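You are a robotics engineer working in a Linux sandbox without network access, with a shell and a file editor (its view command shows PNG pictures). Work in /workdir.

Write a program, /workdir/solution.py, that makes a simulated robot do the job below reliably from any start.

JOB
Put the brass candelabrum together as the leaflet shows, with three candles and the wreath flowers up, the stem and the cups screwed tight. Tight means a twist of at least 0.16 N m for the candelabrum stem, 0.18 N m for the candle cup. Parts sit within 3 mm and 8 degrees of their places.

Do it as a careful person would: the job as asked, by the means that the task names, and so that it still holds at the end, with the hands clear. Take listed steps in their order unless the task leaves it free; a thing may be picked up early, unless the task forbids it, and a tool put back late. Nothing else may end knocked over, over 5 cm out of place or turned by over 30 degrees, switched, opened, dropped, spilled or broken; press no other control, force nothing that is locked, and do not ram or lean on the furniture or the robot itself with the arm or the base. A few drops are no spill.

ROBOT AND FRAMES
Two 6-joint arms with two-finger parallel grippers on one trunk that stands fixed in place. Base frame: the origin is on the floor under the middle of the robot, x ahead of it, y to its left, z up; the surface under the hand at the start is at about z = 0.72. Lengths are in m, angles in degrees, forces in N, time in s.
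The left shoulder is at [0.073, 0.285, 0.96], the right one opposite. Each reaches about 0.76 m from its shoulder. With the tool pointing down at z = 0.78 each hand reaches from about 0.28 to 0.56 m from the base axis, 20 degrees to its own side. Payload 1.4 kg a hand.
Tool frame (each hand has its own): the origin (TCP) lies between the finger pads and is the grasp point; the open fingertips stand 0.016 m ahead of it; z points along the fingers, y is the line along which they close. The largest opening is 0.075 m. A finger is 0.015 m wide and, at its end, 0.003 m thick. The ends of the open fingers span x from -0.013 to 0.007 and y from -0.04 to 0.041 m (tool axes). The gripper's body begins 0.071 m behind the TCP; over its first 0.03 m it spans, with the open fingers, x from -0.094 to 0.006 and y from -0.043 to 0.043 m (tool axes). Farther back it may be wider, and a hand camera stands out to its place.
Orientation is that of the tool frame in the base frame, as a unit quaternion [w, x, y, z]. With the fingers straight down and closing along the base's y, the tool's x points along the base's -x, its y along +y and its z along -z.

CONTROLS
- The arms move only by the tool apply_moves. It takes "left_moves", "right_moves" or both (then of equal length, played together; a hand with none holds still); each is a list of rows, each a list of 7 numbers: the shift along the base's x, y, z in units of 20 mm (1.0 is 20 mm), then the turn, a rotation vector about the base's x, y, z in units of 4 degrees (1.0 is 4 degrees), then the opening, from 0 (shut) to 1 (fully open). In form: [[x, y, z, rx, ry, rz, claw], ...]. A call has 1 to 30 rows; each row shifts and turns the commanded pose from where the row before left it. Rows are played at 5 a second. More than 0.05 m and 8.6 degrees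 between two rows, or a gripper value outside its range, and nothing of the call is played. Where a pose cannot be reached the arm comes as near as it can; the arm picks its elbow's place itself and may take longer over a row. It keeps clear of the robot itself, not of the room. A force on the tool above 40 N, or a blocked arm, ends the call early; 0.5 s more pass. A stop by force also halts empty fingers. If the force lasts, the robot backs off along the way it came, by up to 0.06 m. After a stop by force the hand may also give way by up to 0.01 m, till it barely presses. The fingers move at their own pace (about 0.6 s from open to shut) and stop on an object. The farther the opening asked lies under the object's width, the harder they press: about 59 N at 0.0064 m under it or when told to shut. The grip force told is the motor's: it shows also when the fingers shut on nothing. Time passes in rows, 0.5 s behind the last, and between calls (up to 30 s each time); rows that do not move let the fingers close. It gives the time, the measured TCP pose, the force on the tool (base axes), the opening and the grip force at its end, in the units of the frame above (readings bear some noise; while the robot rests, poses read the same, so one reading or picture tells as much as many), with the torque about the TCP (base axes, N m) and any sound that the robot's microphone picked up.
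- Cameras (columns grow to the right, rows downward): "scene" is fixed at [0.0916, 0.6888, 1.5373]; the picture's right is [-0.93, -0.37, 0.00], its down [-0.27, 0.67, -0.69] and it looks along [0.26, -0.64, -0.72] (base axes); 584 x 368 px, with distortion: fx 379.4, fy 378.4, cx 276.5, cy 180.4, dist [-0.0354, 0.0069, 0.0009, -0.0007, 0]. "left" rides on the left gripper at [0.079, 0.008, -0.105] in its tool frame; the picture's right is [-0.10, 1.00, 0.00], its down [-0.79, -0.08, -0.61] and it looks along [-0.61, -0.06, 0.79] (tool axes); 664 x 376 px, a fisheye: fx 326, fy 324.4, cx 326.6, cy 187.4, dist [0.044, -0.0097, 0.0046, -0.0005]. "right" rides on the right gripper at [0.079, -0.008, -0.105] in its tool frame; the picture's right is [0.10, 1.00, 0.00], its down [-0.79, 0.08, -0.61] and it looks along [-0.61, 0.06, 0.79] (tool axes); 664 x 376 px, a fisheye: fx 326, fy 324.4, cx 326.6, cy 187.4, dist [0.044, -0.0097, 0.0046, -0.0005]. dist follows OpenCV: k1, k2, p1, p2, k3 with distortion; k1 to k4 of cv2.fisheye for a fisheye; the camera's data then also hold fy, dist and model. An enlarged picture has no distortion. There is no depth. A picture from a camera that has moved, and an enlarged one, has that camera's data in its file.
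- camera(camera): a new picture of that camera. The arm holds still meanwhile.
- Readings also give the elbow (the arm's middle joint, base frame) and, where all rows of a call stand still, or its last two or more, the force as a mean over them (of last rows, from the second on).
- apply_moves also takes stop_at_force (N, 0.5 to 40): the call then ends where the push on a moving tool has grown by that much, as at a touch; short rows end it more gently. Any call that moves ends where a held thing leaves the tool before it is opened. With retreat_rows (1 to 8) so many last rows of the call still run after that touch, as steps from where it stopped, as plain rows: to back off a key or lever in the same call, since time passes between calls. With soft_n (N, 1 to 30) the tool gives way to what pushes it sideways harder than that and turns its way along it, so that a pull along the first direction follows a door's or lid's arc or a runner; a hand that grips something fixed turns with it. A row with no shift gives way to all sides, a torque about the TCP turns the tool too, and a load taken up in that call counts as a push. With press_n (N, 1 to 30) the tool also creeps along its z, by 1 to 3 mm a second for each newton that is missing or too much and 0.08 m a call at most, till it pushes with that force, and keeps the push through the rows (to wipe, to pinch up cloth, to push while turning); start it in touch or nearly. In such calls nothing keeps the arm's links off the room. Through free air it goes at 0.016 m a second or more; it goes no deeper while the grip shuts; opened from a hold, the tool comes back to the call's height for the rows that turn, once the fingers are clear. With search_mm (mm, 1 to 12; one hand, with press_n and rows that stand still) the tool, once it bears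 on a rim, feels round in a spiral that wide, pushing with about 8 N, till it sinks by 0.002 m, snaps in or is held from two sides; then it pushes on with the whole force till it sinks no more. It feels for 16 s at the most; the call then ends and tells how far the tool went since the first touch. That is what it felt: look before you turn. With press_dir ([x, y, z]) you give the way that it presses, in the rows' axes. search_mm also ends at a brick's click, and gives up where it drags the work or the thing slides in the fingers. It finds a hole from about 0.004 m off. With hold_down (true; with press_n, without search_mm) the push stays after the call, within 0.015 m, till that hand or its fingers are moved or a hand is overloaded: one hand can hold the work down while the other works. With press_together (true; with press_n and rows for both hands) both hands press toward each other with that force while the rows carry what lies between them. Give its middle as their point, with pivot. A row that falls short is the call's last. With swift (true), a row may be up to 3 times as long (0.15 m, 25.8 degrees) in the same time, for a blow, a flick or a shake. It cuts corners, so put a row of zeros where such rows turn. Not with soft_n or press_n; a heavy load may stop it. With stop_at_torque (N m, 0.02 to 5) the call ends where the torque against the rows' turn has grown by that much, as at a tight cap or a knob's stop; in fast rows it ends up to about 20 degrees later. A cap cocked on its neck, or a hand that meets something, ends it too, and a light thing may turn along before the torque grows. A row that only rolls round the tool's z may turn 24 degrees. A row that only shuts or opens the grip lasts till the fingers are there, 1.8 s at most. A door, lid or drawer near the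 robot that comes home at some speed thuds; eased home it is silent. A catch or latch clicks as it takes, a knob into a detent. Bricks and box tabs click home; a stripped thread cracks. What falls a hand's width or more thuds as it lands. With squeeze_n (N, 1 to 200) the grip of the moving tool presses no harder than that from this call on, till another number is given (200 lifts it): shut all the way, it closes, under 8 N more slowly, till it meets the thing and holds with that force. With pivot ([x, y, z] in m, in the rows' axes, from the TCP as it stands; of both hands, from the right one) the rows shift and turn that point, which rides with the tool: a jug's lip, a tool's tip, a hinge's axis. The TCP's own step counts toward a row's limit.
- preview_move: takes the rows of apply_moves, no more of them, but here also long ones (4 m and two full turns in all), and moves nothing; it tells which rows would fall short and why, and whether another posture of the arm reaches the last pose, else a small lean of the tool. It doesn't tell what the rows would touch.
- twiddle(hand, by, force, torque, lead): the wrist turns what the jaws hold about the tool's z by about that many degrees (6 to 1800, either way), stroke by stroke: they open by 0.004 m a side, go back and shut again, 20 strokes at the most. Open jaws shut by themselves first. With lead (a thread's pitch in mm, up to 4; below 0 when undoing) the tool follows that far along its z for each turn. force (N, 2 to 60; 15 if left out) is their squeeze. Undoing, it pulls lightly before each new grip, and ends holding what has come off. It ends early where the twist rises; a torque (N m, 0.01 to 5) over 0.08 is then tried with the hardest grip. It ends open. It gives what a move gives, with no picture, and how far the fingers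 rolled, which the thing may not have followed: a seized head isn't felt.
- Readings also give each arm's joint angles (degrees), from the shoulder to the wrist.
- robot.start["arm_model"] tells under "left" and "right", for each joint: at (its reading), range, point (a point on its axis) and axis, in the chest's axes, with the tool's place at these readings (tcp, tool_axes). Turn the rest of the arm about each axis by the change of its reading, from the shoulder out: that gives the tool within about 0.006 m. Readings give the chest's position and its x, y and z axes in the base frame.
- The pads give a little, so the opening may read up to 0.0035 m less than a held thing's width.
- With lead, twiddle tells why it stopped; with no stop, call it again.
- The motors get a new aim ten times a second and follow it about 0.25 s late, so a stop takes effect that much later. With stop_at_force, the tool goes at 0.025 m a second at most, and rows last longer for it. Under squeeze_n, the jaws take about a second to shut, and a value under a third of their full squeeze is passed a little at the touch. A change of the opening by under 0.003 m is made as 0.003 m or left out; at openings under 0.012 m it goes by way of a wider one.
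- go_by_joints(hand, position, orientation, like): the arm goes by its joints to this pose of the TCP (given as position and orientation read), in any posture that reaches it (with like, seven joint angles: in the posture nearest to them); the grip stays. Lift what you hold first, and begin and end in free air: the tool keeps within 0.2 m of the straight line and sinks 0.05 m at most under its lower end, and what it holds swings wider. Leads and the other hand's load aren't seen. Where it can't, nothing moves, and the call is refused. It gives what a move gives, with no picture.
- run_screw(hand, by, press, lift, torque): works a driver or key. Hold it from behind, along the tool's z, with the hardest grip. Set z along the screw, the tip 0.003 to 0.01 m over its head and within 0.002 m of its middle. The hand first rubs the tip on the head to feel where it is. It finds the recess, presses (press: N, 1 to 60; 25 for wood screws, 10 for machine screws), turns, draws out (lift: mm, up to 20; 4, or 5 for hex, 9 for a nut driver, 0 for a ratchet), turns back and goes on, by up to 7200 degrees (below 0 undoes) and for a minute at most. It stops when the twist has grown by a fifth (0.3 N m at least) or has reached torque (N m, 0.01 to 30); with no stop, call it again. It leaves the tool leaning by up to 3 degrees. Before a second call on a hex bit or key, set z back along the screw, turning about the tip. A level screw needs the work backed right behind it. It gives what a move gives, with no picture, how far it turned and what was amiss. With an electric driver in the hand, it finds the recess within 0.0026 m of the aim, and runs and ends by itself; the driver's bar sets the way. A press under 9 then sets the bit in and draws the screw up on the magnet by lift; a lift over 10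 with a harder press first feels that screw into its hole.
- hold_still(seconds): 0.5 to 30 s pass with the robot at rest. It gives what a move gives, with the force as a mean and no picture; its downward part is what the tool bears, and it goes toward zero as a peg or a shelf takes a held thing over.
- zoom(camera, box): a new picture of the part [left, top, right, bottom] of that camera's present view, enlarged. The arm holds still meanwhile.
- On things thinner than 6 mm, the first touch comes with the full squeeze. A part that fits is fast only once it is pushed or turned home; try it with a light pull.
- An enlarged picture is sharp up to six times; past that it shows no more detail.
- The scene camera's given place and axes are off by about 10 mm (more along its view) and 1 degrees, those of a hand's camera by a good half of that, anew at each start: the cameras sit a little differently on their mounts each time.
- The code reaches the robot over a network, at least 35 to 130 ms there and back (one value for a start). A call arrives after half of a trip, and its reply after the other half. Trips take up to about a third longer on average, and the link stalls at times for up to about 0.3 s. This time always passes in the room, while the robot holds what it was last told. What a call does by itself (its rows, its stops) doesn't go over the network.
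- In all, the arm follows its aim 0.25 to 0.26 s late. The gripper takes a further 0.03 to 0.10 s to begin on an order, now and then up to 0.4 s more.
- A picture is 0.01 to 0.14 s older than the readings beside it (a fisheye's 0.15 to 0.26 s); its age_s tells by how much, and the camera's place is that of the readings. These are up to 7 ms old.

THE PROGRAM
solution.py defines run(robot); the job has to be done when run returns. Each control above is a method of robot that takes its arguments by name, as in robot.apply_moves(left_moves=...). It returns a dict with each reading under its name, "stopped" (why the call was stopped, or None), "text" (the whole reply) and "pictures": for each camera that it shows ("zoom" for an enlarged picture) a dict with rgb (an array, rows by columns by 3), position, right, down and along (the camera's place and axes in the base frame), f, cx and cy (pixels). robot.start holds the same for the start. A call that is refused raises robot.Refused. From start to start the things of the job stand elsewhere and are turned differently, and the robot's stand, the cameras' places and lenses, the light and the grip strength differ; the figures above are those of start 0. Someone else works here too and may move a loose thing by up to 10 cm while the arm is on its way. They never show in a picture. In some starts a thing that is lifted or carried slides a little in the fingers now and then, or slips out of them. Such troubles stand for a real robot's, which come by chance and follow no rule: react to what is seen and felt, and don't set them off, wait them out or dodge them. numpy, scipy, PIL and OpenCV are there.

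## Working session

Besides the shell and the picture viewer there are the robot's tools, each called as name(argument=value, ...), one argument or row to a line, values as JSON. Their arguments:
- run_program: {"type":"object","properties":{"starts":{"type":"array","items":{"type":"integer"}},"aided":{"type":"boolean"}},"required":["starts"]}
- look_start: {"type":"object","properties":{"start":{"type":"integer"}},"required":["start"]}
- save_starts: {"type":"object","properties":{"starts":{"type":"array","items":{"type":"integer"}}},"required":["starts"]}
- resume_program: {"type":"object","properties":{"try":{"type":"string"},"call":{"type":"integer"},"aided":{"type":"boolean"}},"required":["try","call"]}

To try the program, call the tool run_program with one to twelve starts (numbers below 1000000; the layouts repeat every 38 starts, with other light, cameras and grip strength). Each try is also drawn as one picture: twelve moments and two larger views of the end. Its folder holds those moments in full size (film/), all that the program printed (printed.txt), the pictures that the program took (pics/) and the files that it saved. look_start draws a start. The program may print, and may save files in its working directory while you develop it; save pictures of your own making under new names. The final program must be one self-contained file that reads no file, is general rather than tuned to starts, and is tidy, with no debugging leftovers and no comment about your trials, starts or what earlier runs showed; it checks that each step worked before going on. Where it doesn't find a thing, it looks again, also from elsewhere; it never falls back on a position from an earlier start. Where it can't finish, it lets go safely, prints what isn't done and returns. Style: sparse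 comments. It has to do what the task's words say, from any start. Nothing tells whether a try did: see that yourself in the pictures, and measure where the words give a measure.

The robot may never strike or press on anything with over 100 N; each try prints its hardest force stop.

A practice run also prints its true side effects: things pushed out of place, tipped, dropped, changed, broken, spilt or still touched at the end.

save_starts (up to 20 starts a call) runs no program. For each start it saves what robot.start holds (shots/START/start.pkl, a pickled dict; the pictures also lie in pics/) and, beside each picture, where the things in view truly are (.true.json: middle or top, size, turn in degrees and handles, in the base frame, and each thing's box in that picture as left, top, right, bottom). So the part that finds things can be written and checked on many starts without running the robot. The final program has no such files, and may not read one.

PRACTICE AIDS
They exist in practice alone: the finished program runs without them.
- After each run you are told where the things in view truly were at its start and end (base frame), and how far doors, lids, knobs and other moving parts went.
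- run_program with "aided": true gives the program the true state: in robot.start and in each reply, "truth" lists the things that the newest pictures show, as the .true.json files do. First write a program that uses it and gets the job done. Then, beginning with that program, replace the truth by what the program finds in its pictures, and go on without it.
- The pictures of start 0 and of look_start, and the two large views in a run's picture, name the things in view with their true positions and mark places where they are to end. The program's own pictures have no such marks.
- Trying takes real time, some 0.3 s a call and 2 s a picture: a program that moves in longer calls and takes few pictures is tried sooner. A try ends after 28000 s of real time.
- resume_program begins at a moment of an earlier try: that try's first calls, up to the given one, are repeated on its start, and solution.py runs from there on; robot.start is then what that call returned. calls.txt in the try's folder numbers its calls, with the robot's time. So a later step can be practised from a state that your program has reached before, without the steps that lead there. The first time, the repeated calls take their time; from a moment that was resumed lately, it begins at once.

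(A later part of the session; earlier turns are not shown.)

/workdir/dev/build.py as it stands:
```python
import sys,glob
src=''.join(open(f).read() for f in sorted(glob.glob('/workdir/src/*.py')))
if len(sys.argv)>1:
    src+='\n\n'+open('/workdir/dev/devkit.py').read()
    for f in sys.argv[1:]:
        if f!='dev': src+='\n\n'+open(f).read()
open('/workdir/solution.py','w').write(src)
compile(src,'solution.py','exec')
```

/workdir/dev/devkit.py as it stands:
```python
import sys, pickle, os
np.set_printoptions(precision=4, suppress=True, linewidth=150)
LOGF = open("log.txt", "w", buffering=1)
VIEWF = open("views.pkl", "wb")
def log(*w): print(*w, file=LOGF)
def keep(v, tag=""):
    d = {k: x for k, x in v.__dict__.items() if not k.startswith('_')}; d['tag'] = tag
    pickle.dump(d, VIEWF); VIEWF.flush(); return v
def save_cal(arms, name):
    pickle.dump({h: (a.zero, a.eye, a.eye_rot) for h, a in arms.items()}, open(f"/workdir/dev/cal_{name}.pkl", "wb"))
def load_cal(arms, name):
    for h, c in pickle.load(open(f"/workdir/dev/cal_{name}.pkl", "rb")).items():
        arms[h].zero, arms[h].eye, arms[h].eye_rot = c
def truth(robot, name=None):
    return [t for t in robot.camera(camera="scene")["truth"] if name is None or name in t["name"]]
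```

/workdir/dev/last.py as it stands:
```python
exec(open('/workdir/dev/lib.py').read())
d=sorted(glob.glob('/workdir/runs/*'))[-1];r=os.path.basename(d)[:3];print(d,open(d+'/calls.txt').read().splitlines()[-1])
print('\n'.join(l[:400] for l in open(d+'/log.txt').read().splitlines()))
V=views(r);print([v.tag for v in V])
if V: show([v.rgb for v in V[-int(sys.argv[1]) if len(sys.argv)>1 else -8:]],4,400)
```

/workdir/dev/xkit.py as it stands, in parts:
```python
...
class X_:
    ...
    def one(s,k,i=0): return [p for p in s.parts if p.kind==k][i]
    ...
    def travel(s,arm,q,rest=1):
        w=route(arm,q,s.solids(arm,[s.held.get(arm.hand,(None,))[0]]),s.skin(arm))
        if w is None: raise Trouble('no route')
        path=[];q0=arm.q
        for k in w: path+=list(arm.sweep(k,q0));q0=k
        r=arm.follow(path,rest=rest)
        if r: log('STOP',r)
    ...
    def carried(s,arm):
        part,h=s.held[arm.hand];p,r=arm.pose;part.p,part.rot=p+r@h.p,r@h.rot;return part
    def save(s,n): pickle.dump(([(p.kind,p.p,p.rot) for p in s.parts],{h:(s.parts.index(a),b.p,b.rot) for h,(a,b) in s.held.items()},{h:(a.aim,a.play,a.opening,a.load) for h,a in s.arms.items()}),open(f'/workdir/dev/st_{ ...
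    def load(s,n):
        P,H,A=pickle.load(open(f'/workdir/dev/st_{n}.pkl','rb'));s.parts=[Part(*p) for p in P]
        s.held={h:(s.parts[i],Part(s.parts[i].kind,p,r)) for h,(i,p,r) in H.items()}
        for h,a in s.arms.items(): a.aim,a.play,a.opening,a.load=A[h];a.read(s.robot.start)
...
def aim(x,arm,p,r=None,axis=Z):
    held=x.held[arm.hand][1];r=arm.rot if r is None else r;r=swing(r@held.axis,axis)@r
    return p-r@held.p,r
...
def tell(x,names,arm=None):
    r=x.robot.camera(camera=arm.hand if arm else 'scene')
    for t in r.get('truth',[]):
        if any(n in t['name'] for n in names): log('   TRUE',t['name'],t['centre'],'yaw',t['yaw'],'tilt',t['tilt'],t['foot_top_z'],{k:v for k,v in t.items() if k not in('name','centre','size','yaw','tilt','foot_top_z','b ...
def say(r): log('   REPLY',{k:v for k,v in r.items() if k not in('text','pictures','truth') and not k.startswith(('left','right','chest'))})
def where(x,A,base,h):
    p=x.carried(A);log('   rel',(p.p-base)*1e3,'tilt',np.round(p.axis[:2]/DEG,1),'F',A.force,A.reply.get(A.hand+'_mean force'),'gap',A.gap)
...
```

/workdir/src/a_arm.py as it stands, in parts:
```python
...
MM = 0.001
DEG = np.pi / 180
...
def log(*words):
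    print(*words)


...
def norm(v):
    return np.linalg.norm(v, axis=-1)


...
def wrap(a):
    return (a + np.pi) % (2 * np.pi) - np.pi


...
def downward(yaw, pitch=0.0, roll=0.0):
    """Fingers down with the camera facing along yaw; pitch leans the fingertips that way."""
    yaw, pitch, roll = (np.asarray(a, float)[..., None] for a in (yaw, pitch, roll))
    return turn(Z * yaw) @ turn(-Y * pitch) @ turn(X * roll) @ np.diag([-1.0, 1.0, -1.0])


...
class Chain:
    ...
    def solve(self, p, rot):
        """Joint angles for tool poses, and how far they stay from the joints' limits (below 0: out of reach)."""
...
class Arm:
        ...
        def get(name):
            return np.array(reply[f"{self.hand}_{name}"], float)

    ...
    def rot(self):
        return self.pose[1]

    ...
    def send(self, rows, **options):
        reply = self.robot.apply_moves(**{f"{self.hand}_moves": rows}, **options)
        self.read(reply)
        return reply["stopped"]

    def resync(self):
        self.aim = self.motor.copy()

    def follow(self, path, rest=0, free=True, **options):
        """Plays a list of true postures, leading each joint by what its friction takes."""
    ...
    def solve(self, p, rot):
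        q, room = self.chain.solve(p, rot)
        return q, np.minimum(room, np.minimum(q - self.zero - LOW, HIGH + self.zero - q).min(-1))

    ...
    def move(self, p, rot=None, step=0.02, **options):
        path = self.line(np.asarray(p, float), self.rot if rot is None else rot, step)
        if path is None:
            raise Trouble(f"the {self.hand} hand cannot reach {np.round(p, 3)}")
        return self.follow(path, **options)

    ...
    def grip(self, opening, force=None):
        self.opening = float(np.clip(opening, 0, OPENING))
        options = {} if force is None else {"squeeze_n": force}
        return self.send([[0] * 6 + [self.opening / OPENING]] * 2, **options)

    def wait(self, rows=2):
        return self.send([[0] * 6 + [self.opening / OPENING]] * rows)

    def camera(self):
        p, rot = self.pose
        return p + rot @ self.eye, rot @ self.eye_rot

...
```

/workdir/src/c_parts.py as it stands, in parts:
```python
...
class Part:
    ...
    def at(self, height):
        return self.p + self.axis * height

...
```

resume_program(
  try="020_start1",
  call=66,
  aided=true,
)

```text
start 1: the program crashed; ended at 165 s after 8 calls; force stops 0; side effects: none; picture: runs/022_start1/film.png
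truly, at the start (base frame, m): candelabrum foot middle [0.232, 0.021, 0.738], turned 5.0 degrees; box wreath middle [0.407, 0.115, 0.73], turned -168.0 degrees; cross arm middle [0.447, 0.319, 0.771], turned -17.0 degrees; drip pan middle [0.406, -0.298, 0.726], turned -157.0 degrees; table candle middle [0.498, -0.189, 0.783], turned -82.0 degrees; drip pan middle [0.236, -0.103, 0.726], turned 114.0 degrees; table candle middle [0.508, -0.263, 0.783], turned -82.0 degrees; drip pan middle [0.241, -0.301, 0.726], turned -116.0 degrees; table candle middle [0.519, -0.337, 0.783], turned -82.0 degrees; candelabrum stem middle [0.278, 0.26, 0.734], turned 150.0 degrees; candle cup middle [0.226, -0.218, 0.734], turned -113.0 degrees; candle cup middle [0.232, -0.409, 0.734], turned 61.0 degrees; candle cup middle [0.456, -0.412, 0.734], turned -166.0 degrees; drip pan board middle [0.31, -0.295, 0.731], turned -90.0 degrees; candle block middle [0.508, -0.263, 0.733], turned -82.0 degrees; rattle leaflet middle [0.671, -0.26, 0.853], turned 90.0 degrees
truly, at the end (base frame, m): candelabrum foot middle [0.327, -0.018, 0.738], turned 4.0 degrees; box wreath middle [0.407, 0.115, 0.73], turned -168.0 degrees; cross arm middle [0.447, 0.319, 0.771], turned -17.0 degrees; drip pan middle [0.406, -0.298, 0.726], turned -157.0 degrees; table candle middle [0.498, -0.189, 0.783], turned -82.0 degrees; drip pan middle [0.236, -0.103, 0.726], turned 114.0 degrees; table candle middle [0.508, -0.263, 0.783], turned -82.0 degrees; drip pan middle [0.241, -0.301, 0.726], turned -116.0 degrees; table candle middle [0.519, -0.337, 0.783], turned -82.0 degrees; candelabrum stem middle [0.327, -0.018, 0.799], turned -136.0 degrees; candle cup middle [0.226, -0.218, 0.734],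 turned -113.0 degrees; candle cup middle [0.232, -0.409, 0.734], turned 61.0 degrees; candle cup middle [0.456, -0.412, 0.734], turned -166.0 degrees; drip pan board middle [0.31, -0.295, 0.731], turned -90.0 degrees; candle block middle [0.508, -0.263, 0.733], turned -82.0 degrees; fork middle [0.145, -0.651, 0.766], turned 0.0 degrees
Traceback (most recent call last):
  File "solution.py", line 1025, in run
    L.grip(.045);L.move(L.p+Z*.001,rot,step=.03);st('back');L.move(p-Z*.001,rot);st('back')
                 ~~~~~~^^^^^^^^^^^^^^^^^^^^^^^^^
  File "solution.py", line 263, in move
    raise Trouble(f"the {self.hand} hand cannot reach {np.round(p, 3)}")
<run_path>.Trouble: the left hand cannot reach [ 0.322 -0.02   0.785]
```

```bash
cd /workdir && python3 dev/last.py 4
```

```text
/workdir/runs/022_start1 74 165.1 s apply_moves
[ 0.3249 -0.018   0.8199]
above p [ 0.3235 -0.0176  0.8622] q [44.1 33.  88.1 58.1 89.4 93.6] aim-motor [ 0.23  0.62  0.42 -0.35  0.33  0.38] [0. 1. 2.] 0.0447 [220.0, -20.0]
at p [ 0.3234 -0.0171  0.82  ] q [44.2 36.7 92.4 50.3 89.9 92.8] aim-motor [ 0.32  0.75  0.16 -0.27  0.57 -0.38] [-0.3  0.6  1.6] 0.0447 [220.0, -20.0]
   REPLY {'stopped': None, 'time': 163.8, 'fingers rolled': 203.0, 'strokes': 5}
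   moved [ -1.4085  -3.3951 -36.1828] [  13.    2.    6.   -7.    1. -210.] 0.0747 [ 0.01  0.01 -0.01]
tw p [ 0.322  -0.0205  0.7838] q [  56.7   38.8   98.1   43.6   91.3 -117.5] aim-motor [0. 0. 0. 0. 0. 0.] [-0.5  1.   1. ] 0.0747 None
   TRUE candelabrum foot [0.327, -0.018, 0.738] yaw 4.0 tilt 0 [0.72, 0.756] {}
   TRUE candelabrum stem [0.327, -0.018, 0.799] yaw -136.0 tilt 0 [0.747, 0.851] {}
[]
```

```bash
cd /workdir; cat >> dev/xkit.py <<'E'
def arc(A,p,y0,y1,dz=0,step=7):
    n=int(abs(y1-y0)/(step*DEG))+1;t=np.arange(1,n+1)/n
    q,room=A.solve(p+np.outer(t,Z*dz),downward(y0+t*(y1-y0)));assert room.min()>0,room;return q
def yaw_of(A): return np.arctan2(-A.rot[1,0],-A.rot[0,0])
def strokes(x,A,p,y0,y1,width,names,n=9,force=12):
    for k in range(n):
        A.grip(0,force);A.wait(2);g=A.gap
        s=A.follow(arc(A,p,y0,y1,-.00125*(y0-y1)/(2*np.pi)),free=False,stop_at_torque=.1);y=y1+wrap(yaw_of(A)-y1-2)+2
        log('stroke',k,s,'gap',g,A.gap,round(A.grip_force,1),'yaw',round(y/DEG),'dp',(A.p-p)*1e3,A.force,A.torque);tell(x,names,A)
        if s: return y
        p=p-Z*.00125*(y0-y1)/(2*np.pi)
        A.grip(width+.012);A.follow(arc(A,p,y1,y0))
E
cat > dev/e7.py <<'E'
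def run(robot):
    x=X_(robot);L,R=x.L,x.R;x.load('stands');stem,foot=x.one('stem'),x.one('foot')
    p=stem.at(.075);L.grip(.045);rot=downward(50*DEG)
    x.travel(L,L.solve(p+Z*.05,rot)[0]);L.move(p,rot,step=.012,rest=1)
    y=strokes(x,L,p,50*DEG,-130*DEG,.026,['stem'])
    x.save('seated')
    L.grip(0,60);L.wait(3)
    for k in range(12):
        L.send([[0,0,0,0,0,-.125,0],[0]*7,[0]*7]);log(k,round(yaw_of(L)/DEG,2),L.torque,L.force,L.reply.get('sound'))
    tell(x,['stem','foot'],L);log(L.reply['text'][-200:])
E
python3 dev/build.py dev/xkit.py dev/e7.py
```

```text
(no output)
```

resume_program(
  try="020_start1",
  call=66,
  aided=true,
)

```text
start 1: the program ran to its end; ended at 235 s after 54 calls; force stops 0; side effects: candle stem is still touched; picture: runs/023_start1/film.png
truly, at the start (base frame, m): candelabrum foot middle [0.232, 0.021, 0.738], turned 5.0 degrees; box wreath middle [0.407, 0.115, 0.73], turned -168.0 degrees; cross arm middle [0.447, 0.319, 0.771], turned -17.0 degrees; drip pan middle [0.406, -0.298, 0.726], turned -157.0 degrees; table candle middle [0.498, -0.189, 0.783], turned -82.0 degrees; drip pan middle [0.236, -0.103, 0.726], turned 114.0 degrees; table candle middle [0.508, -0.263, 0.783], turned -82.0 degrees; drip pan middle [0.241, -0.301, 0.726], turned -116.0 degrees; table candle middle [0.519, -0.337, 0.783], turned -82.0 degrees; candelabrum stem middle [0.278, 0.26, 0.734], turned 150.0 degrees; candle cup middle [0.226, -0.218, 0.734], turned -113.0 degrees; candle cup middle [0.232, -0.409, 0.734], turned 61.0 degrees; candle cup middle [0.456, -0.412, 0.734], turned -166.0 degrees; drip pan board middle [0.31, -0.295, 0.731], turned -90.0 degrees; candle block middle [0.508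, -0.263, 0.733], turned -82.0 degrees; rattle leaflet middle [0.671, -0.26, 0.853], turned 90.0 degrees
truly, at the end (base frame, m): candelabrum foot middle [0.327, -0.018, 0.738], turned 4.0 degrees; box wreath middle [0.407, 0.115, 0.73], turned -168.0 degrees; cross arm middle [0.447, 0.319, 0.771], turned -17.0 degrees; drip pan middle [0.406, -0.298, 0.726], turned -157.0 degrees; table candle middle [0.498, -0.189, 0.783], turned -82.0 degrees; drip pan middle [0.236, -0.103, 0.726], turned 114.0 degrees; table candle middle [0.508, -0.263, 0.783], turned -82.0 degrees; drip pan middle [0.241, -0.301, 0.726], turned -116.0 degrees; table candle middle [0.519, -0.337, 0.783], turned -82.0 degrees; candelabrum stem middle [0.327, -0.018, 0.796], turned 71.0 degrees; candle cup middle [0.226, -0.218, 0.734], turned -113.0 degrees; candle cup middle [0.232, -0.409, 0.734], turned 61.0 degrees; candle cup middle [0.456, -0.412, 0.734], turned -166.0 degrees; drip pan board middle [0.31, -0.295, 0.731], turned -90.0 degrees; candle block middle [0.508, -0.263, 0.733], turned -82.0 degrees; fork middle [0.145, -0.651, 0.766], turned 0.0 degrees
```

```bash
cd /workdir && python3 dev/last.py 4
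```

```text
/workdir/runs/023_start1 120 234.7 s camera
stroke 0 None gap 0.0255 0.0252 13.6 yaw -129 dp [-0.3354 -1.1807 -3.0857] [ 3.6 -4.5 -0.2] [-0.09 -0.05  0.09]
   TRUE candelabrum stem [0.327, -0.018, 0.799] yaw -116.0 tilt 0 [0.747, 0.851] {}
stroke 1 None gap 0.0252 0.0249 11.5 yaw -130 dp [-1.4356 -2.893  -1.5711] [ 4.2 -5.5 -1.3] [0.12 0.   0.07]
   TRUE candelabrum stem [0.326, -0.018, 0.799] yaw 65.0 tilt 0 [0.747, 0.851] {}
stroke 2 None gap 0.0249 0.0249 12.1 yaw -130 dp [-1.8321 -2.6584 -1.7451] [ 3.8 -5.  -0.2] [0.03 0.01 0.05]
   TRUE candelabrum stem [0.326, -0.018, 0.798] yaw -114.0 tilt 0 [0.746, 0.85] {}
stroke 3 None gap 0.0249 0.0249 12.2 yaw -129 dp [-1.21   -2.2218 -0.1254] [ 3.8 -5.2  0. ] [-0.03 -0.07  0.09]
   TRUE candelabrum stem [0.327, -0.018, 0.797] yaw 66.0 tilt 0 [0.745, 0.849] {}
stroke 4 None gap 0.0249 0.0249 11.6 yaw -129 dp [-1.0954 -2.1024  0.3554] [ 3.5 -4.2 -0.7] [0.   0.1  0.06]
   TRUE candelabrum stem [0.327, -0.018, 0.797] yaw -114.0 tilt 0 [0.745, 0.849] {}
stroke 5 stopped in row 28 (left hand): the torque grew by the amount asked; the commanded pose is now the measured one gap 0.0249 0.0249 11.9 yaw -121 dp [-0.2909 -0.6994 -0.0799] [-1.2  2.3 -0.8] [ 0.04  0.07 -0.11]
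   TRUE candelabrum stem [0.327, -0.018, 0.796] yaw 74.0 tilt 0 [0.744, 0.848] {}
0 -121.28 [0.04 0.04 0.01] [-0.5  3.5  0.1] None
1 -121.33 [-0.01  0.01  0.06] [-1.4  2.4  0.3] None
2 -121.33 [0.05 0.03 0.08] [-1.1  1.9 -0.2] None
3 -121.42 [0.02 0.07 0.14] [0.1 0.4 0.1] None
4 -121.52 [-0.02  0.04  0.18] [ 0.7 -1.6  0.5] None
5 -121.66 [-0.06 -0.02  0.21] [ 0.3 -3.2 -0.4] None
6 -122.06 [-0.27 -0.21  0.21] [ 2.  -3.4  1.7] None
7 -122.34 [-0.34 -0.36  0.24] [ 0.3 -3.6  3. ] None
8 -123.13 [-0.1  -0.03  0.25] [ 3.2 -4.2  1.3] None
9 -123.52 [-0.04 -0.04  0.28] [ 2.4 -3.8  2.6] None
10 -123.94 [-0.02 -0.02  0.27] [ 2.6 -3.6  1.3] None
11 -124.23 [-0.14 -0.21  0.23] [ 1.4 -2.9  1.6] None
   TRUE candelabrum foot [0.327, -0.018, 0.738] yaw 4.0 tilt 0 [0.72, 0.756] {}
   TRUE candelabrum stem [0.327, -0.018, 0.796] yaw 71.0 tilt 0 [0.744, 0.848] {}
: [0.0139, -0.2781, 1.214]
left joints allow a turn about the tool's z of: [40.0, -200.0]
chest position: [-0.0, -0.0001, 0.9601]
chest axes: [[1.0, 0.0, 0.0001], [0.0, 1.0, 0.0], [-0.0001, 0.0, 1.0]]
[]
```

```bash
cd /workdir && cat > dev/e8.py <<'E'
def run(robot):
    x=X_(robot);L,R=x.L,x.R;x.load('seated');stem,foot=x.one('stem'),x.one('foot')
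    def step(d,n):
        for k in range(n):
            L.send([[0,0,0,0,0,-d/4/2,0]]*2+[[0]*7]*2);r=L.reply
            T=[(t['name'][-4:],t['yaw'],t['centre'][:2]) for t in robot.camera(camera='left')['truth'] if t['name'][-4:] in('stem','foot')] if k%3==2 else ''
            log(d,round(yaw_of(L)/DEG,1),L.torque[2],r['left_mean force'],[k for k in r if 'sound' in k],T)
    step(1.5,12)
    step(-1.5,12)
    step(1.5,9)
E
python3 dev/build.py dev/xkit.py dev/e8.py
```

```text
(no output)
```

resume_program(
  try="023_start1",
  call=119,
  aided=true,
)

```text
start 1: the program ran to its end; ended at 282 s after 46 calls; force stops 0; side effects: candle stem is still touched; picture: runs/024_start1/film.png
truly, at the start (base frame, m): candelabrum foot middle [0.232, 0.021, 0.738], turned 5.0 degrees; box wreath middle [0.407, 0.115, 0.73], turned -168.0 degrees; cross arm middle [0.447, 0.319, 0.771], turned -17.0 degrees; drip pan middle [0.406, -0.298, 0.726], turned -157.0 degrees; table candle middle [0.498, -0.189, 0.783], turned -82.0 degrees; drip pan middle [0.236, -0.103, 0.726], turned 114.0 degrees; table candle middle [0.508, -0.263, 0.783], turned -82.0 degrees; drip pan middle [0.241, -0.301, 0.726], turned -116.0 degrees; table candle middle [0.519, -0.337, 0.783], turned -82.0 degrees; candelabrum stem middle [0.278, 0.26, 0.734], turned 150.0 degrees; candle cup middle [0.226, -0.218, 0.734], turned -113.0 degrees; candle cup middle [0.232, -0.409, 0.734], turned 61.0 degrees; candle cup middle [0.456, -0.412, 0.734], turned -166.0 degrees; drip pan board middle [0.31, -0.295, 0.731], turned -90.0 degrees; candle block middle [0.508, -0.263, 0.733], turned -82.0 degrees; rattle leaflet middle [0.671, -0.26, 0.853], turned 90.0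 degrees
truly, at the end (base frame, m): candelabrum foot middle [0.326, -0.016, 0.738], turned 2.0 degrees; box wreath middle [0.407, 0.115, 0.73], turned -168.0 degrees; cross arm middle [0.447, 0.319, 0.771], turned -17.0 degrees; drip pan middle [0.406, -0.298, 0.726], turned -157.0 degrees; table candle middle [0.498, -0.189, 0.783], turned -82.0 degrees; drip pan middle [0.236, -0.103, 0.726], turned 114.0 degrees; table candle middle [0.508, -0.263, 0.783], turned -82.0 degrees; drip pan middle [0.241, -0.301, 0.726], turned -116.0 degrees; table candle middle [0.519, -0.337, 0.783], turned -82.0 degrees; candelabrum stem middle [0.326, -0.016, 0.796], turned 58.0 degrees; candle cup middle [0.226, -0.218, 0.734], turned -113.0 degrees; candle cup middle [0.232, -0.409, 0.734], turned 61.0 degrees; candle cup middle [0.456, -0.412, 0.734], turned -166.0 degrees; drip pan board middle [0.31, -0.295, 0.731], turned -90.0 degrees; candle block middle [0.508, -0.263, 0.733], turned -82.0 degrees; fork middle [0.145, -0.651, 0.766], turned 0.0 degrees
```

```bash
cd /workdir && python3 dev/last.py 4
```

```text
/workdir/runs/024_start1 165 282.3 s camera
1.5 -125.2 0.26 [1.82, -3.21, 1.17] [] 
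1.5 -126.8 0.28 [1.49, -3.33, 1.8] [] 
1.5 -128.4 0.26 [2.03, -1.6, 0.26] [] [('foot', 2.0, [0.328, -0.017]), ('stem', 67.0, [0.328, -0.017])]
1.5 -130.1 0.28 [2.24, -3.36, 1.43] [] 
1.5 -131.5 0.28 [1.32, -2.69, 1.38] [] 
1.5 -133.0 0.31 [1.65, -2.9, 0.35] [] [('foot', 1.0, [0.328, -0.017]), ('stem', 63.0, [0.328, -0.017])]
1.5 -134.9 0.26 [0.63, -2.45, 1.22] [] 
1.5 -136.6 0.19 [1.24, -0.77, -0.23] [] 
1.5 -137.8 0.25 [0.7, -1.73, 0.84] [] [('foot', -1.0, [0.328, -0.017]), ('stem', 58.0, [0.328, -0.017])]
1.5 -138.9 0.33 [3.05, -4.91, 0.32] [] 
1.5 -141.1 0.26 [-0.14, -1.02, 0.9] [] 
1.5 -142.8 0.2 [1.82, -2.33, 0.27] [] [('foot', -3.0, [0.327, -0.017]), ('stem', 53.0, [0.327, -0.018])]
-1.5 -142.9 0.11 [0.58, -0.86, 0.34] [] 
-1.5 -142.9 -0.04 [-1.04, 2.72, -0.12] [] 
-1.5 -142.4 -0.25 [0.95, -0.13, -0.2] [] [('foot', -3.0, [0.327, -0.018]), ('stem', 53.0, [0.327, -0.018])]
-1.5 -140.7 -0.27 [-0.85, 3.22, -0.3] [] 
-1.5 -138.3 -0.18 [-0.63, 3.52, -0.12] [] 
-1.5 -137.6 -0.23 [-0.38, 1.84, -0.01] [] [('foot', 0.0, [0.327, -0.016]), ('stem', 58.0, [0.327, -0.016])]
-1.5 -136.3 -0.28 [-0.62, 2.64, -0.06] [] 
-1.5 -135.1 -0.3 [0.37, 0.9, 0.05] [] 
-1.5 -133.5 -0.3 [-1.54, 5.4, -0.02] [] [('foot', 1.0, [0.326, -0.016]), ('stem', 62.0, [0.326, -0.016])]
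-1.5 -132.1 -0.27 [-0.86, 1.5, 0.0] [] 
-1.5 -130.0 -0.28 [-1.91, 2.92, -0.03] [] 
-1.5 -128.5 -0.21 [-1.88, 4.72, 0.04] [] [('foot', 3.0, [0.325, -0.017]), ('stem', 67.0, [0.325, -0.017])]
1.5 -128.5 -0.03 [1.15, -1.76, -0.08] [] 
1.5 -128.6 0.1 [-1.99, 1.74, -0.14] [] 
1.5 -129.2 0.28 [1.19, -4.13, 1.45] [] [('foot', 3.0, [0.325, -0.017]), ('stem', 66.0, [0.325, -0.017])]
1.5 -130.5 0.23 [0.02, -1.92, 0.36] [] 
1.5 -131.5 0.33 [1.19, -4.33, 1.2] [] 
1.5 -132.8 0.26 [0.41, -2.22, 0.9] [] [('foot', 3.0, [0.325, -0.017]), ('stem', 63.0, [0.325, -0.017])]
1.5 -134.7 0.29 [0.5, -2.75, 1.32] [] 
1.5 -136.1 0.27 [-1.58, 0.4, 0.12] [] 
1.5 -138.1 0.37 [3.24, -4.95, 1.2] [] [('foot', 2.0, [0.326, -0.016]), ('stem', 58.0, [0.326, -0.016])]
[]
```

```bash
cd /workdir && cat > dev/e8.py <<'E'
def run(robot):
    x=X_(robot);L,R=x.L,x.R;x.load('seated');stem,foot=x.one('stem'),x.one('foot')
    def step(d,n,**o):
        for k in range(n):
            L.send([[0,0,0,0,0,-d/4/4,0]]*4+[[0]*7]*2,**o);r=L.reply
            T={t['name'][-4:]:t for t in robot.camera(camera='left')['truth']}
            log(d,round(yaw_of(L)/DEG,1),L.torque[2],r['left_mean force'],round(L.p[2],4),[r[k] for k in r if 'sound' in k or 'hear' in k],r['stopped'],T['foot']['yaw'],T['stem']['yaw']-T['foot']['yaw'],T['foot']['centre'][:2])
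    P=dict(press_n=18,hold_down=True)
    step(-10,8,**P)
    step(10,4,**P)
    L.grip(.04);L.resync();p=stem.at(.071);L.follow(arc(L,p,yaw_of(L),40*DEG));L.move(p,L.rot);L.grip(0,60);L.wait(2)
    step(8,20,**P)
E
python3 dev/build.py dev/xkit.py dev/e8.py
```

```text
(no output)
```

resume_program(
  try="023_start1",
  call=119,
  aided=true,
)

```text
start 1: the program ran to its end; ended at 305 s after 71 calls; force stops 0; side effects: candle foot is still touched; picture: runs/025_start1/film.png
truly, at the start (base frame, m): candelabrum foot middle [0.232, 0.021, 0.738], turned 5.0 degrees; box wreath middle [0.407, 0.115, 0.73], turned -168.0 degrees; cross arm middle [0.447, 0.319, 0.771], turned -17.0 degrees; drip pan middle [0.406, -0.298, 0.726], turned -157.0 degrees; table candle middle [0.498, -0.189, 0.783], turned -82.0 degrees; drip pan middle [0.236, -0.103, 0.726], turned 114.0 degrees; table candle middle [0.508, -0.263, 0.783], turned -82.0 degrees; drip pan middle [0.241, -0.301, 0.726], turned -116.0 degrees; table candle middle [0.519, -0.337, 0.783], turned -82.0 degrees; candelabrum stem middle [0.278, 0.26, 0.734], turned 150.0 degrees; candle cup middle [0.226, -0.218, 0.734], turned -113.0 degrees; candle cup middle [0.232, -0.409, 0.734], turned 61.0 degrees; candle cup middle [0.456, -0.412, 0.734], turned -166.0 degrees; drip pan board middle [0.31, -0.295, 0.731], turned -90.0 degrees; candle block middle [0.508, -0.263, 0.733], turned -82.0 degrees; rattle leaflet middle [0.671, -0.26, 0.853], turned 90.0 degrees
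truly, at the end (base frame, m): candelabrum foot middle [0.328, -0.017, 0.738], turned 4.0 degrees; box wreath middle [0.407, 0.115, 0.73], turned -168.0 degrees; cross arm middle [0.447, 0.319, 0.771], turned -17.0 degrees; drip pan middle [0.406, -0.298, 0.726], turned -157.0 degrees; table candle middle [0.498, -0.189, 0.783], turned -82.0 degrees; drip pan middle [0.236, -0.103, 0.726], turned 114.0 degrees; table candle middle [0.508, -0.263, 0.783], turned -82.0 degrees; drip pan middle [0.241, -0.301, 0.726], turned -116.0 degrees; table candle middle [0.519, -0.337, 0.783], turned -82.0 degrees; candelabrum stem middle [0.328, -0.017, 0.796], turned 59.0 degrees; candle cup middle [0.226, -0.218, 0.734], turned -113.0 degrees; candle cup middle [0.232, -0.409, 0.734], turned 61.0 degrees; candle cup middle [0.456, -0.412, 0.734], turned -166.0 degrees; drip pan board middle [0.31, -0.295, 0.731], turned -90.0 degrees; candle block middle [0.508, -0.263, 0.733], turned -82.0 degrees; fork middle [0.145, -0.651, 0.766], turned 0.0 degrees
```

```bash
cd /workdir && python3 dev/last.py 4
```

```text
/workdir/runs/025_start1 190 304.6 s camera
-10 -118.7 -0.25 [-0.86, 2.56, 11.48] 0.8151 [] None 4.0 72.0 [0.327, -0.018]
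-10 -108.3 -0.09 [-1.07, 1.52, 18.74] 0.8144 [] None 4.0 83.0 [0.327, -0.018]
-10 -97.8 -0.07 [-3.47, 4.69, 18.52] 0.8141 [] None 4.0 93.0 [0.327, -0.018]
-10 -87.8 -0.08 [-3.13, 4.15, 19.11] 0.8141 [] None 4.0 103.0 [0.327, -0.018]
-10 -77.8 -0.11 [-3.12, 4.09, 19.58] 0.8141 [] None 4.0 113.0 [0.327, -0.018]
-10 -68.2 -0.11 [-3.41, 3.6, 19.43] 0.814 [] None 4.0 123.0 [0.327, -0.018]
-10 -58.0 -0.07 [-2.88, 3.04, 19.73] 0.8141 [] None 4.0 133.0 [0.327, -0.018]
-10 -48.3 -0.09 [-2.78, 3.66, 20.21] 0.814 [] None 4.0 143.0 [0.327, -0.018]
10 -55.8 0.03 [0.51, -1.93, 20.73] 0.8139 [] None 4.0 135.0 [0.327, -0.018]
10 -65.8 0.02 [0.58, -2.75, 20.64] 0.8137 [] None 4.0 125.0 [0.327, -0.018]
10 -75.8 0.05 [-1.72, 0.5, 19.04] 0.8138 [] None 4.0 115.0 [0.327, -0.018]
10 -85.3 0.11 [-2.3, 1.83, 19.52] 0.8138 [] None 4.0 106.0 [0.327, -0.018]
8 31.6 0.11 [-4.22, 4.51, 10.02] 0.8147 [] None 4.0 99.0 [0.328, -0.017]
8 23.5 0.06 [-2.17, 3.34, 17.36] 0.8138 [] None 4.0 91.0 [0.328, -0.017]
8 15.7 0.04 [-4.28, 6.28, 18.5] 0.8136 [] None 4.0 84.0 [0.328, -0.017]
8 8.3 0.15 [-4.32, 6.44, 18.43] 0.8133 [] None 4.0 77.0 [0.328, -0.017]
8 1.5 0.14 [-3.25, 5.15, 19.47] 0.8131 [] None 4.0 70.0 [0.328, -0.017]
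8 -5.8 0.29 [-2.94, 5.69, 19.25] 0.8127 [] None 4.0 63.0 [0.328, -0.017]
8 -13.3 0.33 [-3.26, 4.47, 19.69] 0.8124 [] None 4.0 56.0 [0.328, -0.017]
8 -17.8 0.89 [-3.88, 6.3, 18.71] 0.8125 [] None 4.0 55.0 [0.328, -0.017]
8 -26.6 0.7 [-1.07, 4.13, 19.83] 0.8124 [] None 4.0 55.0 [0.328, -0.017]
8 -36.3 0.43 [0.22, 1.86, 20.56] 0.8123 [] None 4.0 55.0 [0.328, -0.017]
8 -43.8 0.49 [0.39, 2.03, 19.96] 0.8127 [] None 4.0 55.0 [0.328, -0.017]
8 -51.0 0.65 [-1.36, 2.36, 19.53] 0.8127 [] None 4.0 55.0 [0.328, -0.017]
8 -62.0 0.18 [-0.25, -0.16, 20.62] 0.8125 [] None 4.0 55.0 [0.328, -0.017]
8 -71.6 -0.03 [1.6, -3.18, 16.26] 0.7966 [] stopped in row 6 (left hand): the held thing left the tool; the commanded pose is now the measured one 4.0 55.0 [0.328, -0.017]
8 -78.8 0.07 [0.18, 0.32, 2.56] 0.7797 [] None 4.0 55.0 [0.328, -0.017]
8 -87.0 0.05 [-0.73, 1.76, 3.35] 0.7458 [] None 4.0 55.0 [0.328, -0.017]
8 -94.7 0.03 [-4.98, 6.94, 12.45] 0.7368 [] None 4.0 55.0 [0.328, -0.017]
8 -102.0 0.07 [-4.36, 5.42, 17.73] 0.736 [] None 4.0 55.0 [0.328, -0.017]
8 -109.9 0.08 [-0.86, 0.99, 18.5] 0.7362 [] None 4.0 55.0 [0.328, -0.017]
8 -117.7 0.08 [-0.76, -0.63, 20.77] 0.7355 [] None 4.0 55.0 [0.328, -0.017]
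[]
```

```bash
cd /workdir
cat > dev/e9.py <<'E'
def run(robot):
    x=X_(robot);L,R=x.L,x.R;x.load('over');stem,foot=x.one('stem'),x.one('foot');top=foot.at(.036)
    def hover(off):
        for k in range(8):
            L.move(*aim(x,L,top+off+Z*.003),rest=1);e=x.carried(L).p-top-off
            if norm(e[:2])<.0006: break
        log('hover',k,off*1e3,e*1e3)
    for off in([0,1.5,0],[0,-2.5,0],[2.5,0,0],[-3.5,0,0],[0,3.5,0],[0,-5,0]):
        off=np.array(off)*MM;hover(off)
        L.move(*aim(x,L,top+off-Z*.002),step=.002,rest=1,free=False);where(x,L,top,0)
        L.move(*aim(x,L,top+off-Z*.010),step=.003,rest=2,free=False);where(x,L,top,0)
        if x.carried(L).p[2]>top[2]-.005:
            L.send([[0]*7]*3,press_n=8,press_dir=[0,0,-1],search_mm=6);say(L.reply);where(x,L,top,0);L.resync()
        tell(x,['stem','foot'],R)
        L.move(L.p+Z*.022,step=.006,rest=1);where(x,L,top,0)
E
python3 dev/build.py dev/xkit.py dev/e9.py
```

```text
(no output)
```

resume_program(
  try="019_start1",
  call=48,
  aided=true,
)

```text
start 1: the program ran to its end; ended at 239 s after 79 calls; force stops 0; side effects: candle stem is still touched; picture: runs/026_start1/film.png
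truly, at the start (base frame, m): candelabrum foot middle [0.232, 0.021, 0.738], turned 5.0 degrees; box wreath middle [0.407, 0.115, 0.73], turned -168.0 degrees; cross arm middle [0.447, 0.319, 0.771], turned -17.0 degrees; drip pan middle [0.406, -0.298, 0.726], turned -157.0 degrees; table candle middle [0.498, -0.189, 0.783], turned -82.0 degrees; drip pan middle [0.236, -0.103, 0.726], turned 114.0 degrees; table candle middle [0.508, -0.263, 0.783], turned -82.0 degrees; drip pan middle [0.241, -0.301, 0.726], turned -116.0 degrees; table candle middle [0.519, -0.337, 0.783], turned -82.0 degrees; candelabrum stem middle [0.278, 0.26, 0.734], turned 150.0 degrees; candle cup middle [0.226, -0.218, 0.734], turned -113.0 degrees; candle cup middle [0.232, -0.409, 0.734], turned 61.0 degrees; candle cup middle [0.456, -0.412, 0.734], turned -166.0 degrees; drip pan board middle [0.31, -0.295, 0.731], turned -90.0 degrees; candle block middle [0.508, -0.263, 0.733], turned -82.0 degrees; rattle leaflet middle [0.671, -0.26, 0.853], turned 90.0 degrees
truly, at the end (base frame, m): candelabrum foot middle [0.326, -0.017, 0.738], turned 4.0 degrees; box wreath middle [0.408, 0.119, 0.73], turned -169.0 degrees; cross arm middle [0.447, 0.319, 0.771], turned -17.0 degrees; drip pan middle [0.406, -0.298, 0.726], turned -157.0 degrees; table candle middle [0.498, -0.189, 0.783], turned -82.0 degrees; drip pan middle [0.236, -0.103, 0.726], turned 114.0 degrees; drip pan middle [0.241, -0.301, 0.726], turned -116.0 degrees; candelabrum stem middle [0.327, -0.026, 0.808], turned 57.0 degrees; candle cup middle [0.226, -0.218, 0.734], turned -113.0 degrees; candle cup middle [0.232, -0.409, 0.734], turned 61.0 degrees; drip pan board middle [0.31, -0.295, 0.731], turned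 -90.0 degrees; candle block middle [0.508, -0.263, 0.733], turned -82.0 degrees; branch stand middle [0.447, 0.319, 0.759], turned -107.0 degrees; rattle leaflet middle [0.671, -0.26, 0.853], turned 90.0 degrees; candelabrum leaflet middle [0.695, 0.197, 0.853], turned -97.0 degrees
```

```bash
cd /workdir && python3 dev/last.py 4
```

```text
/workdir/runs/026_start1 127 239.0 s apply_moves
hover 7 [0.  1.5 0. ] [-0.1711  1.508   2.2344]
   rel [1.2443 2.0487 0.3849] tilt [-0.4  0.1] F [-2.5  0.4  0.3] None gap 0.0279
   rel [-0.6807 -0.6202 -8.2796] tilt [0.8 0.5] F [-2.6  1.3 -0.5] [-3.81, 1.79, -0.1] gap 0.0279
   TRUE candelabrum foot [0.326, -0.018, 0.738] yaw 4.0 tilt 0 [0.72, 0.756] {}
   TRUE candelabrum stem [0.326, -0.018, 0.8] yaw 60.0 tilt 0 [0.748, 0.852] {}
   rel [-1.728   1.0905  4.3111] tilt [0.6 0.1] F [ 3.8 -1.2 -5.8] None gap 0.0279
hover 7 [ 0.  -2.5  0. ] [0.207  0.2312 4.3716]
   rel [ 0.7313 -2.5627  4.0641] tilt [-0.2  0. ] F [-2.   2.2 -0.5] None gap 0.0279
   rel [-0.1146 -2.8703 -0.0212] tilt [ 0.2 -0. ] F [-2.2  1.7  0.5] [-2.45, 1.62, 0.56] gap 0.0279
   REPLY {'stopped': None, 'time': 117.8, 'the left tool went since the first touch': [0.0016, 0.0011, -0.0011]}
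   rel [-2.0945 -7.7511 -3.1663] tilt [6.6 6.5] F [-5.7  2.2  9.9] [-1.87, 1.2, 8.19] gap 0.0276
   TRUE candelabrum foot [0.326, -0.017, 0.738] yaw 4.0 tilt 0 [0.72, 0.756] {}
   TRUE candelabrum stem [0.328, -0.022, 0.808] yaw 61.0 tilt 1 [0.756, 0.861] {}
   rel [-1.5631 -3.058  -1.5161] tilt [4.7 5. ] F [ 4.7 -2.6  0.6] None gap 0.0276
hover 7 [2.5 0.  0. ] [1.2834 1.5665 0.9885]
   rel [3.8659 0.3898 0.6608] tilt [-0.3  0.1] F [-3.7  2.2  1.6] None gap 0.0276
   rel [ 4.1822 -1.5746  0.0462] tilt [0.7 0.1] F [-1.8  1.5  2.2] [-2.25, 2.46, 3.1] gap 0.0276
   REPLY {'stopped': None, 'time': 147.9, 'the left tool went since the first touch': [-0.0001, 0.0032, -0.0016]}
   rel [ 2.8381 -1.3869 -2.9295] tilt [4.1 7. ] F [ 2.4 -4.5  7.9] [-0.2, 0.65, 8.25] gap 0.0276
   TRUE candelabrum foot [0.326, -0.017, 0.738] yaw 4.0 tilt 0 [0.72, 0.756] {}
   TRUE candelabrum stem [0.33, -0.016, 0.808] yaw 62.0 tilt 2 [0.756, 0.861] {}
   rel [ 0.8184  6.582  -1.3701] tilt [2.7 5.1] F [ 2.9 -4.1  0.8] None gap 0.0276
hover 7 [-3.5  0.   0. ] [-1.4217  0.7954 -0.2707]
   rel [-4.9528  0.7911 -0.6705] tilt [ 0.2 -0. ] F [-4.   1.1  3. ] None gap 0.0276
   rel [-5.1165  0.6924 -1.2327] tilt [ 1.  -0.3] F [-5.8  1.9  5.3] [-5.41, 2.25, 5.75] gap 0.0276
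   REPLY {'stopped': None, 'time': 177.7, 'the left tool went since the first touch': [0.0014, 0.0, -0.0008]}
   rel [-5.592  -0.5861 -3.4073] tilt [5.2 2.4] F [-9.3  2.   9.6] [-0.8, 0.47, 8.63] gap 0.0276
   TRUE candelabrum foot [0.326, -0.017, 0.738] yaw 4.0 tilt 0 [0.72, 0.756] {}
   TRUE candelabrum stem [0.323, -0.019, 0.808] yaw 60.0 tilt 3 [0.755, 0.861] {}
   rel [-3.3799  3.7015 -1.1595] tilt [2.9 1.1] F [ 3.2 -3.2  0.3] None gap 0.0276
hover 7 [0.  3.5 0. ] [0.472  1.3033 0.9093]
   rel [0.5307 4.8487 0.4547] tilt [-0.1 -0.4] F [-5.   2.1  2.3] None gap 0.0276
   rel [ 1.736   3.0175 -0.4023] tilt [ 0.3 -0. ] F [0.  1.  3.5] [-0.68, 1.06, 4.1] gap 0.0276
   REPLY {'stopped': None, 'time': 207.6, 'the left tool went since the first touch': [0.0018, -0.0002, -0.0017]}
   rel [ 0.5657  0.5645 -3.4163] tilt [5.1 4.1] F [-10.2   2.9   9.9] [-1.18, 0.8, 8.52] gap 0.0276
   TRUE candelabrum foot [0.326, -0.017, 0.738] yaw 4.0 tilt 0 [0.72, 0.756] {}
   TRUE candelabrum stem [0.329, -0.016, 0.808] yaw 58.0 tilt 1 [0.756, 0.861] {}
   rel [ 3.3847  4.1733 -1.3591] tilt [3.3 2.7] F [ 4.2 -3.1  1.7] None gap 0.0276
hover 7 [ 0. -5.  0.] [ 0.9318 -1.928  -0.0484]
   rel [ 1.1218 -6.5956 -0.5182] tilt [-0.2 -0.1] F [-3.1  1.1  2.5] None gap 0.0276
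   rel [-0.1149 -7.9387 -1.0133] tilt [0.8 0.9] F [-2.4  1.   4. ] [-3.37, 1.33, 4.51] gap 0.0276
   REPLY {'stopped': None, 'time': 237.3, 'the left tool went since the first touch': [0.0016, -0.0005, -0.0011]}
   rel [-1.5056 -9.6995 -3.8041] tilt [7.1 3.2] F [-6.1  4.1  9.4] [-1.38, 0.77, 8.61] gap 0.0276
   TRUE candelabrum foot [0.326, -0.017, 0.738] yaw 4.0 tilt 0 [0.72, 0.756] {}
   TRUE candelabrum stem [0.329, -0.027, 0.808] yaw 58.0 tilt 2 [0.755, 0.861] {}
   rel [ 0.3862 -7.1219 -2.1233] tilt [5.2 2.6] F [ 2.8 -1.7  0.9] None gap 0.0276
[]
```

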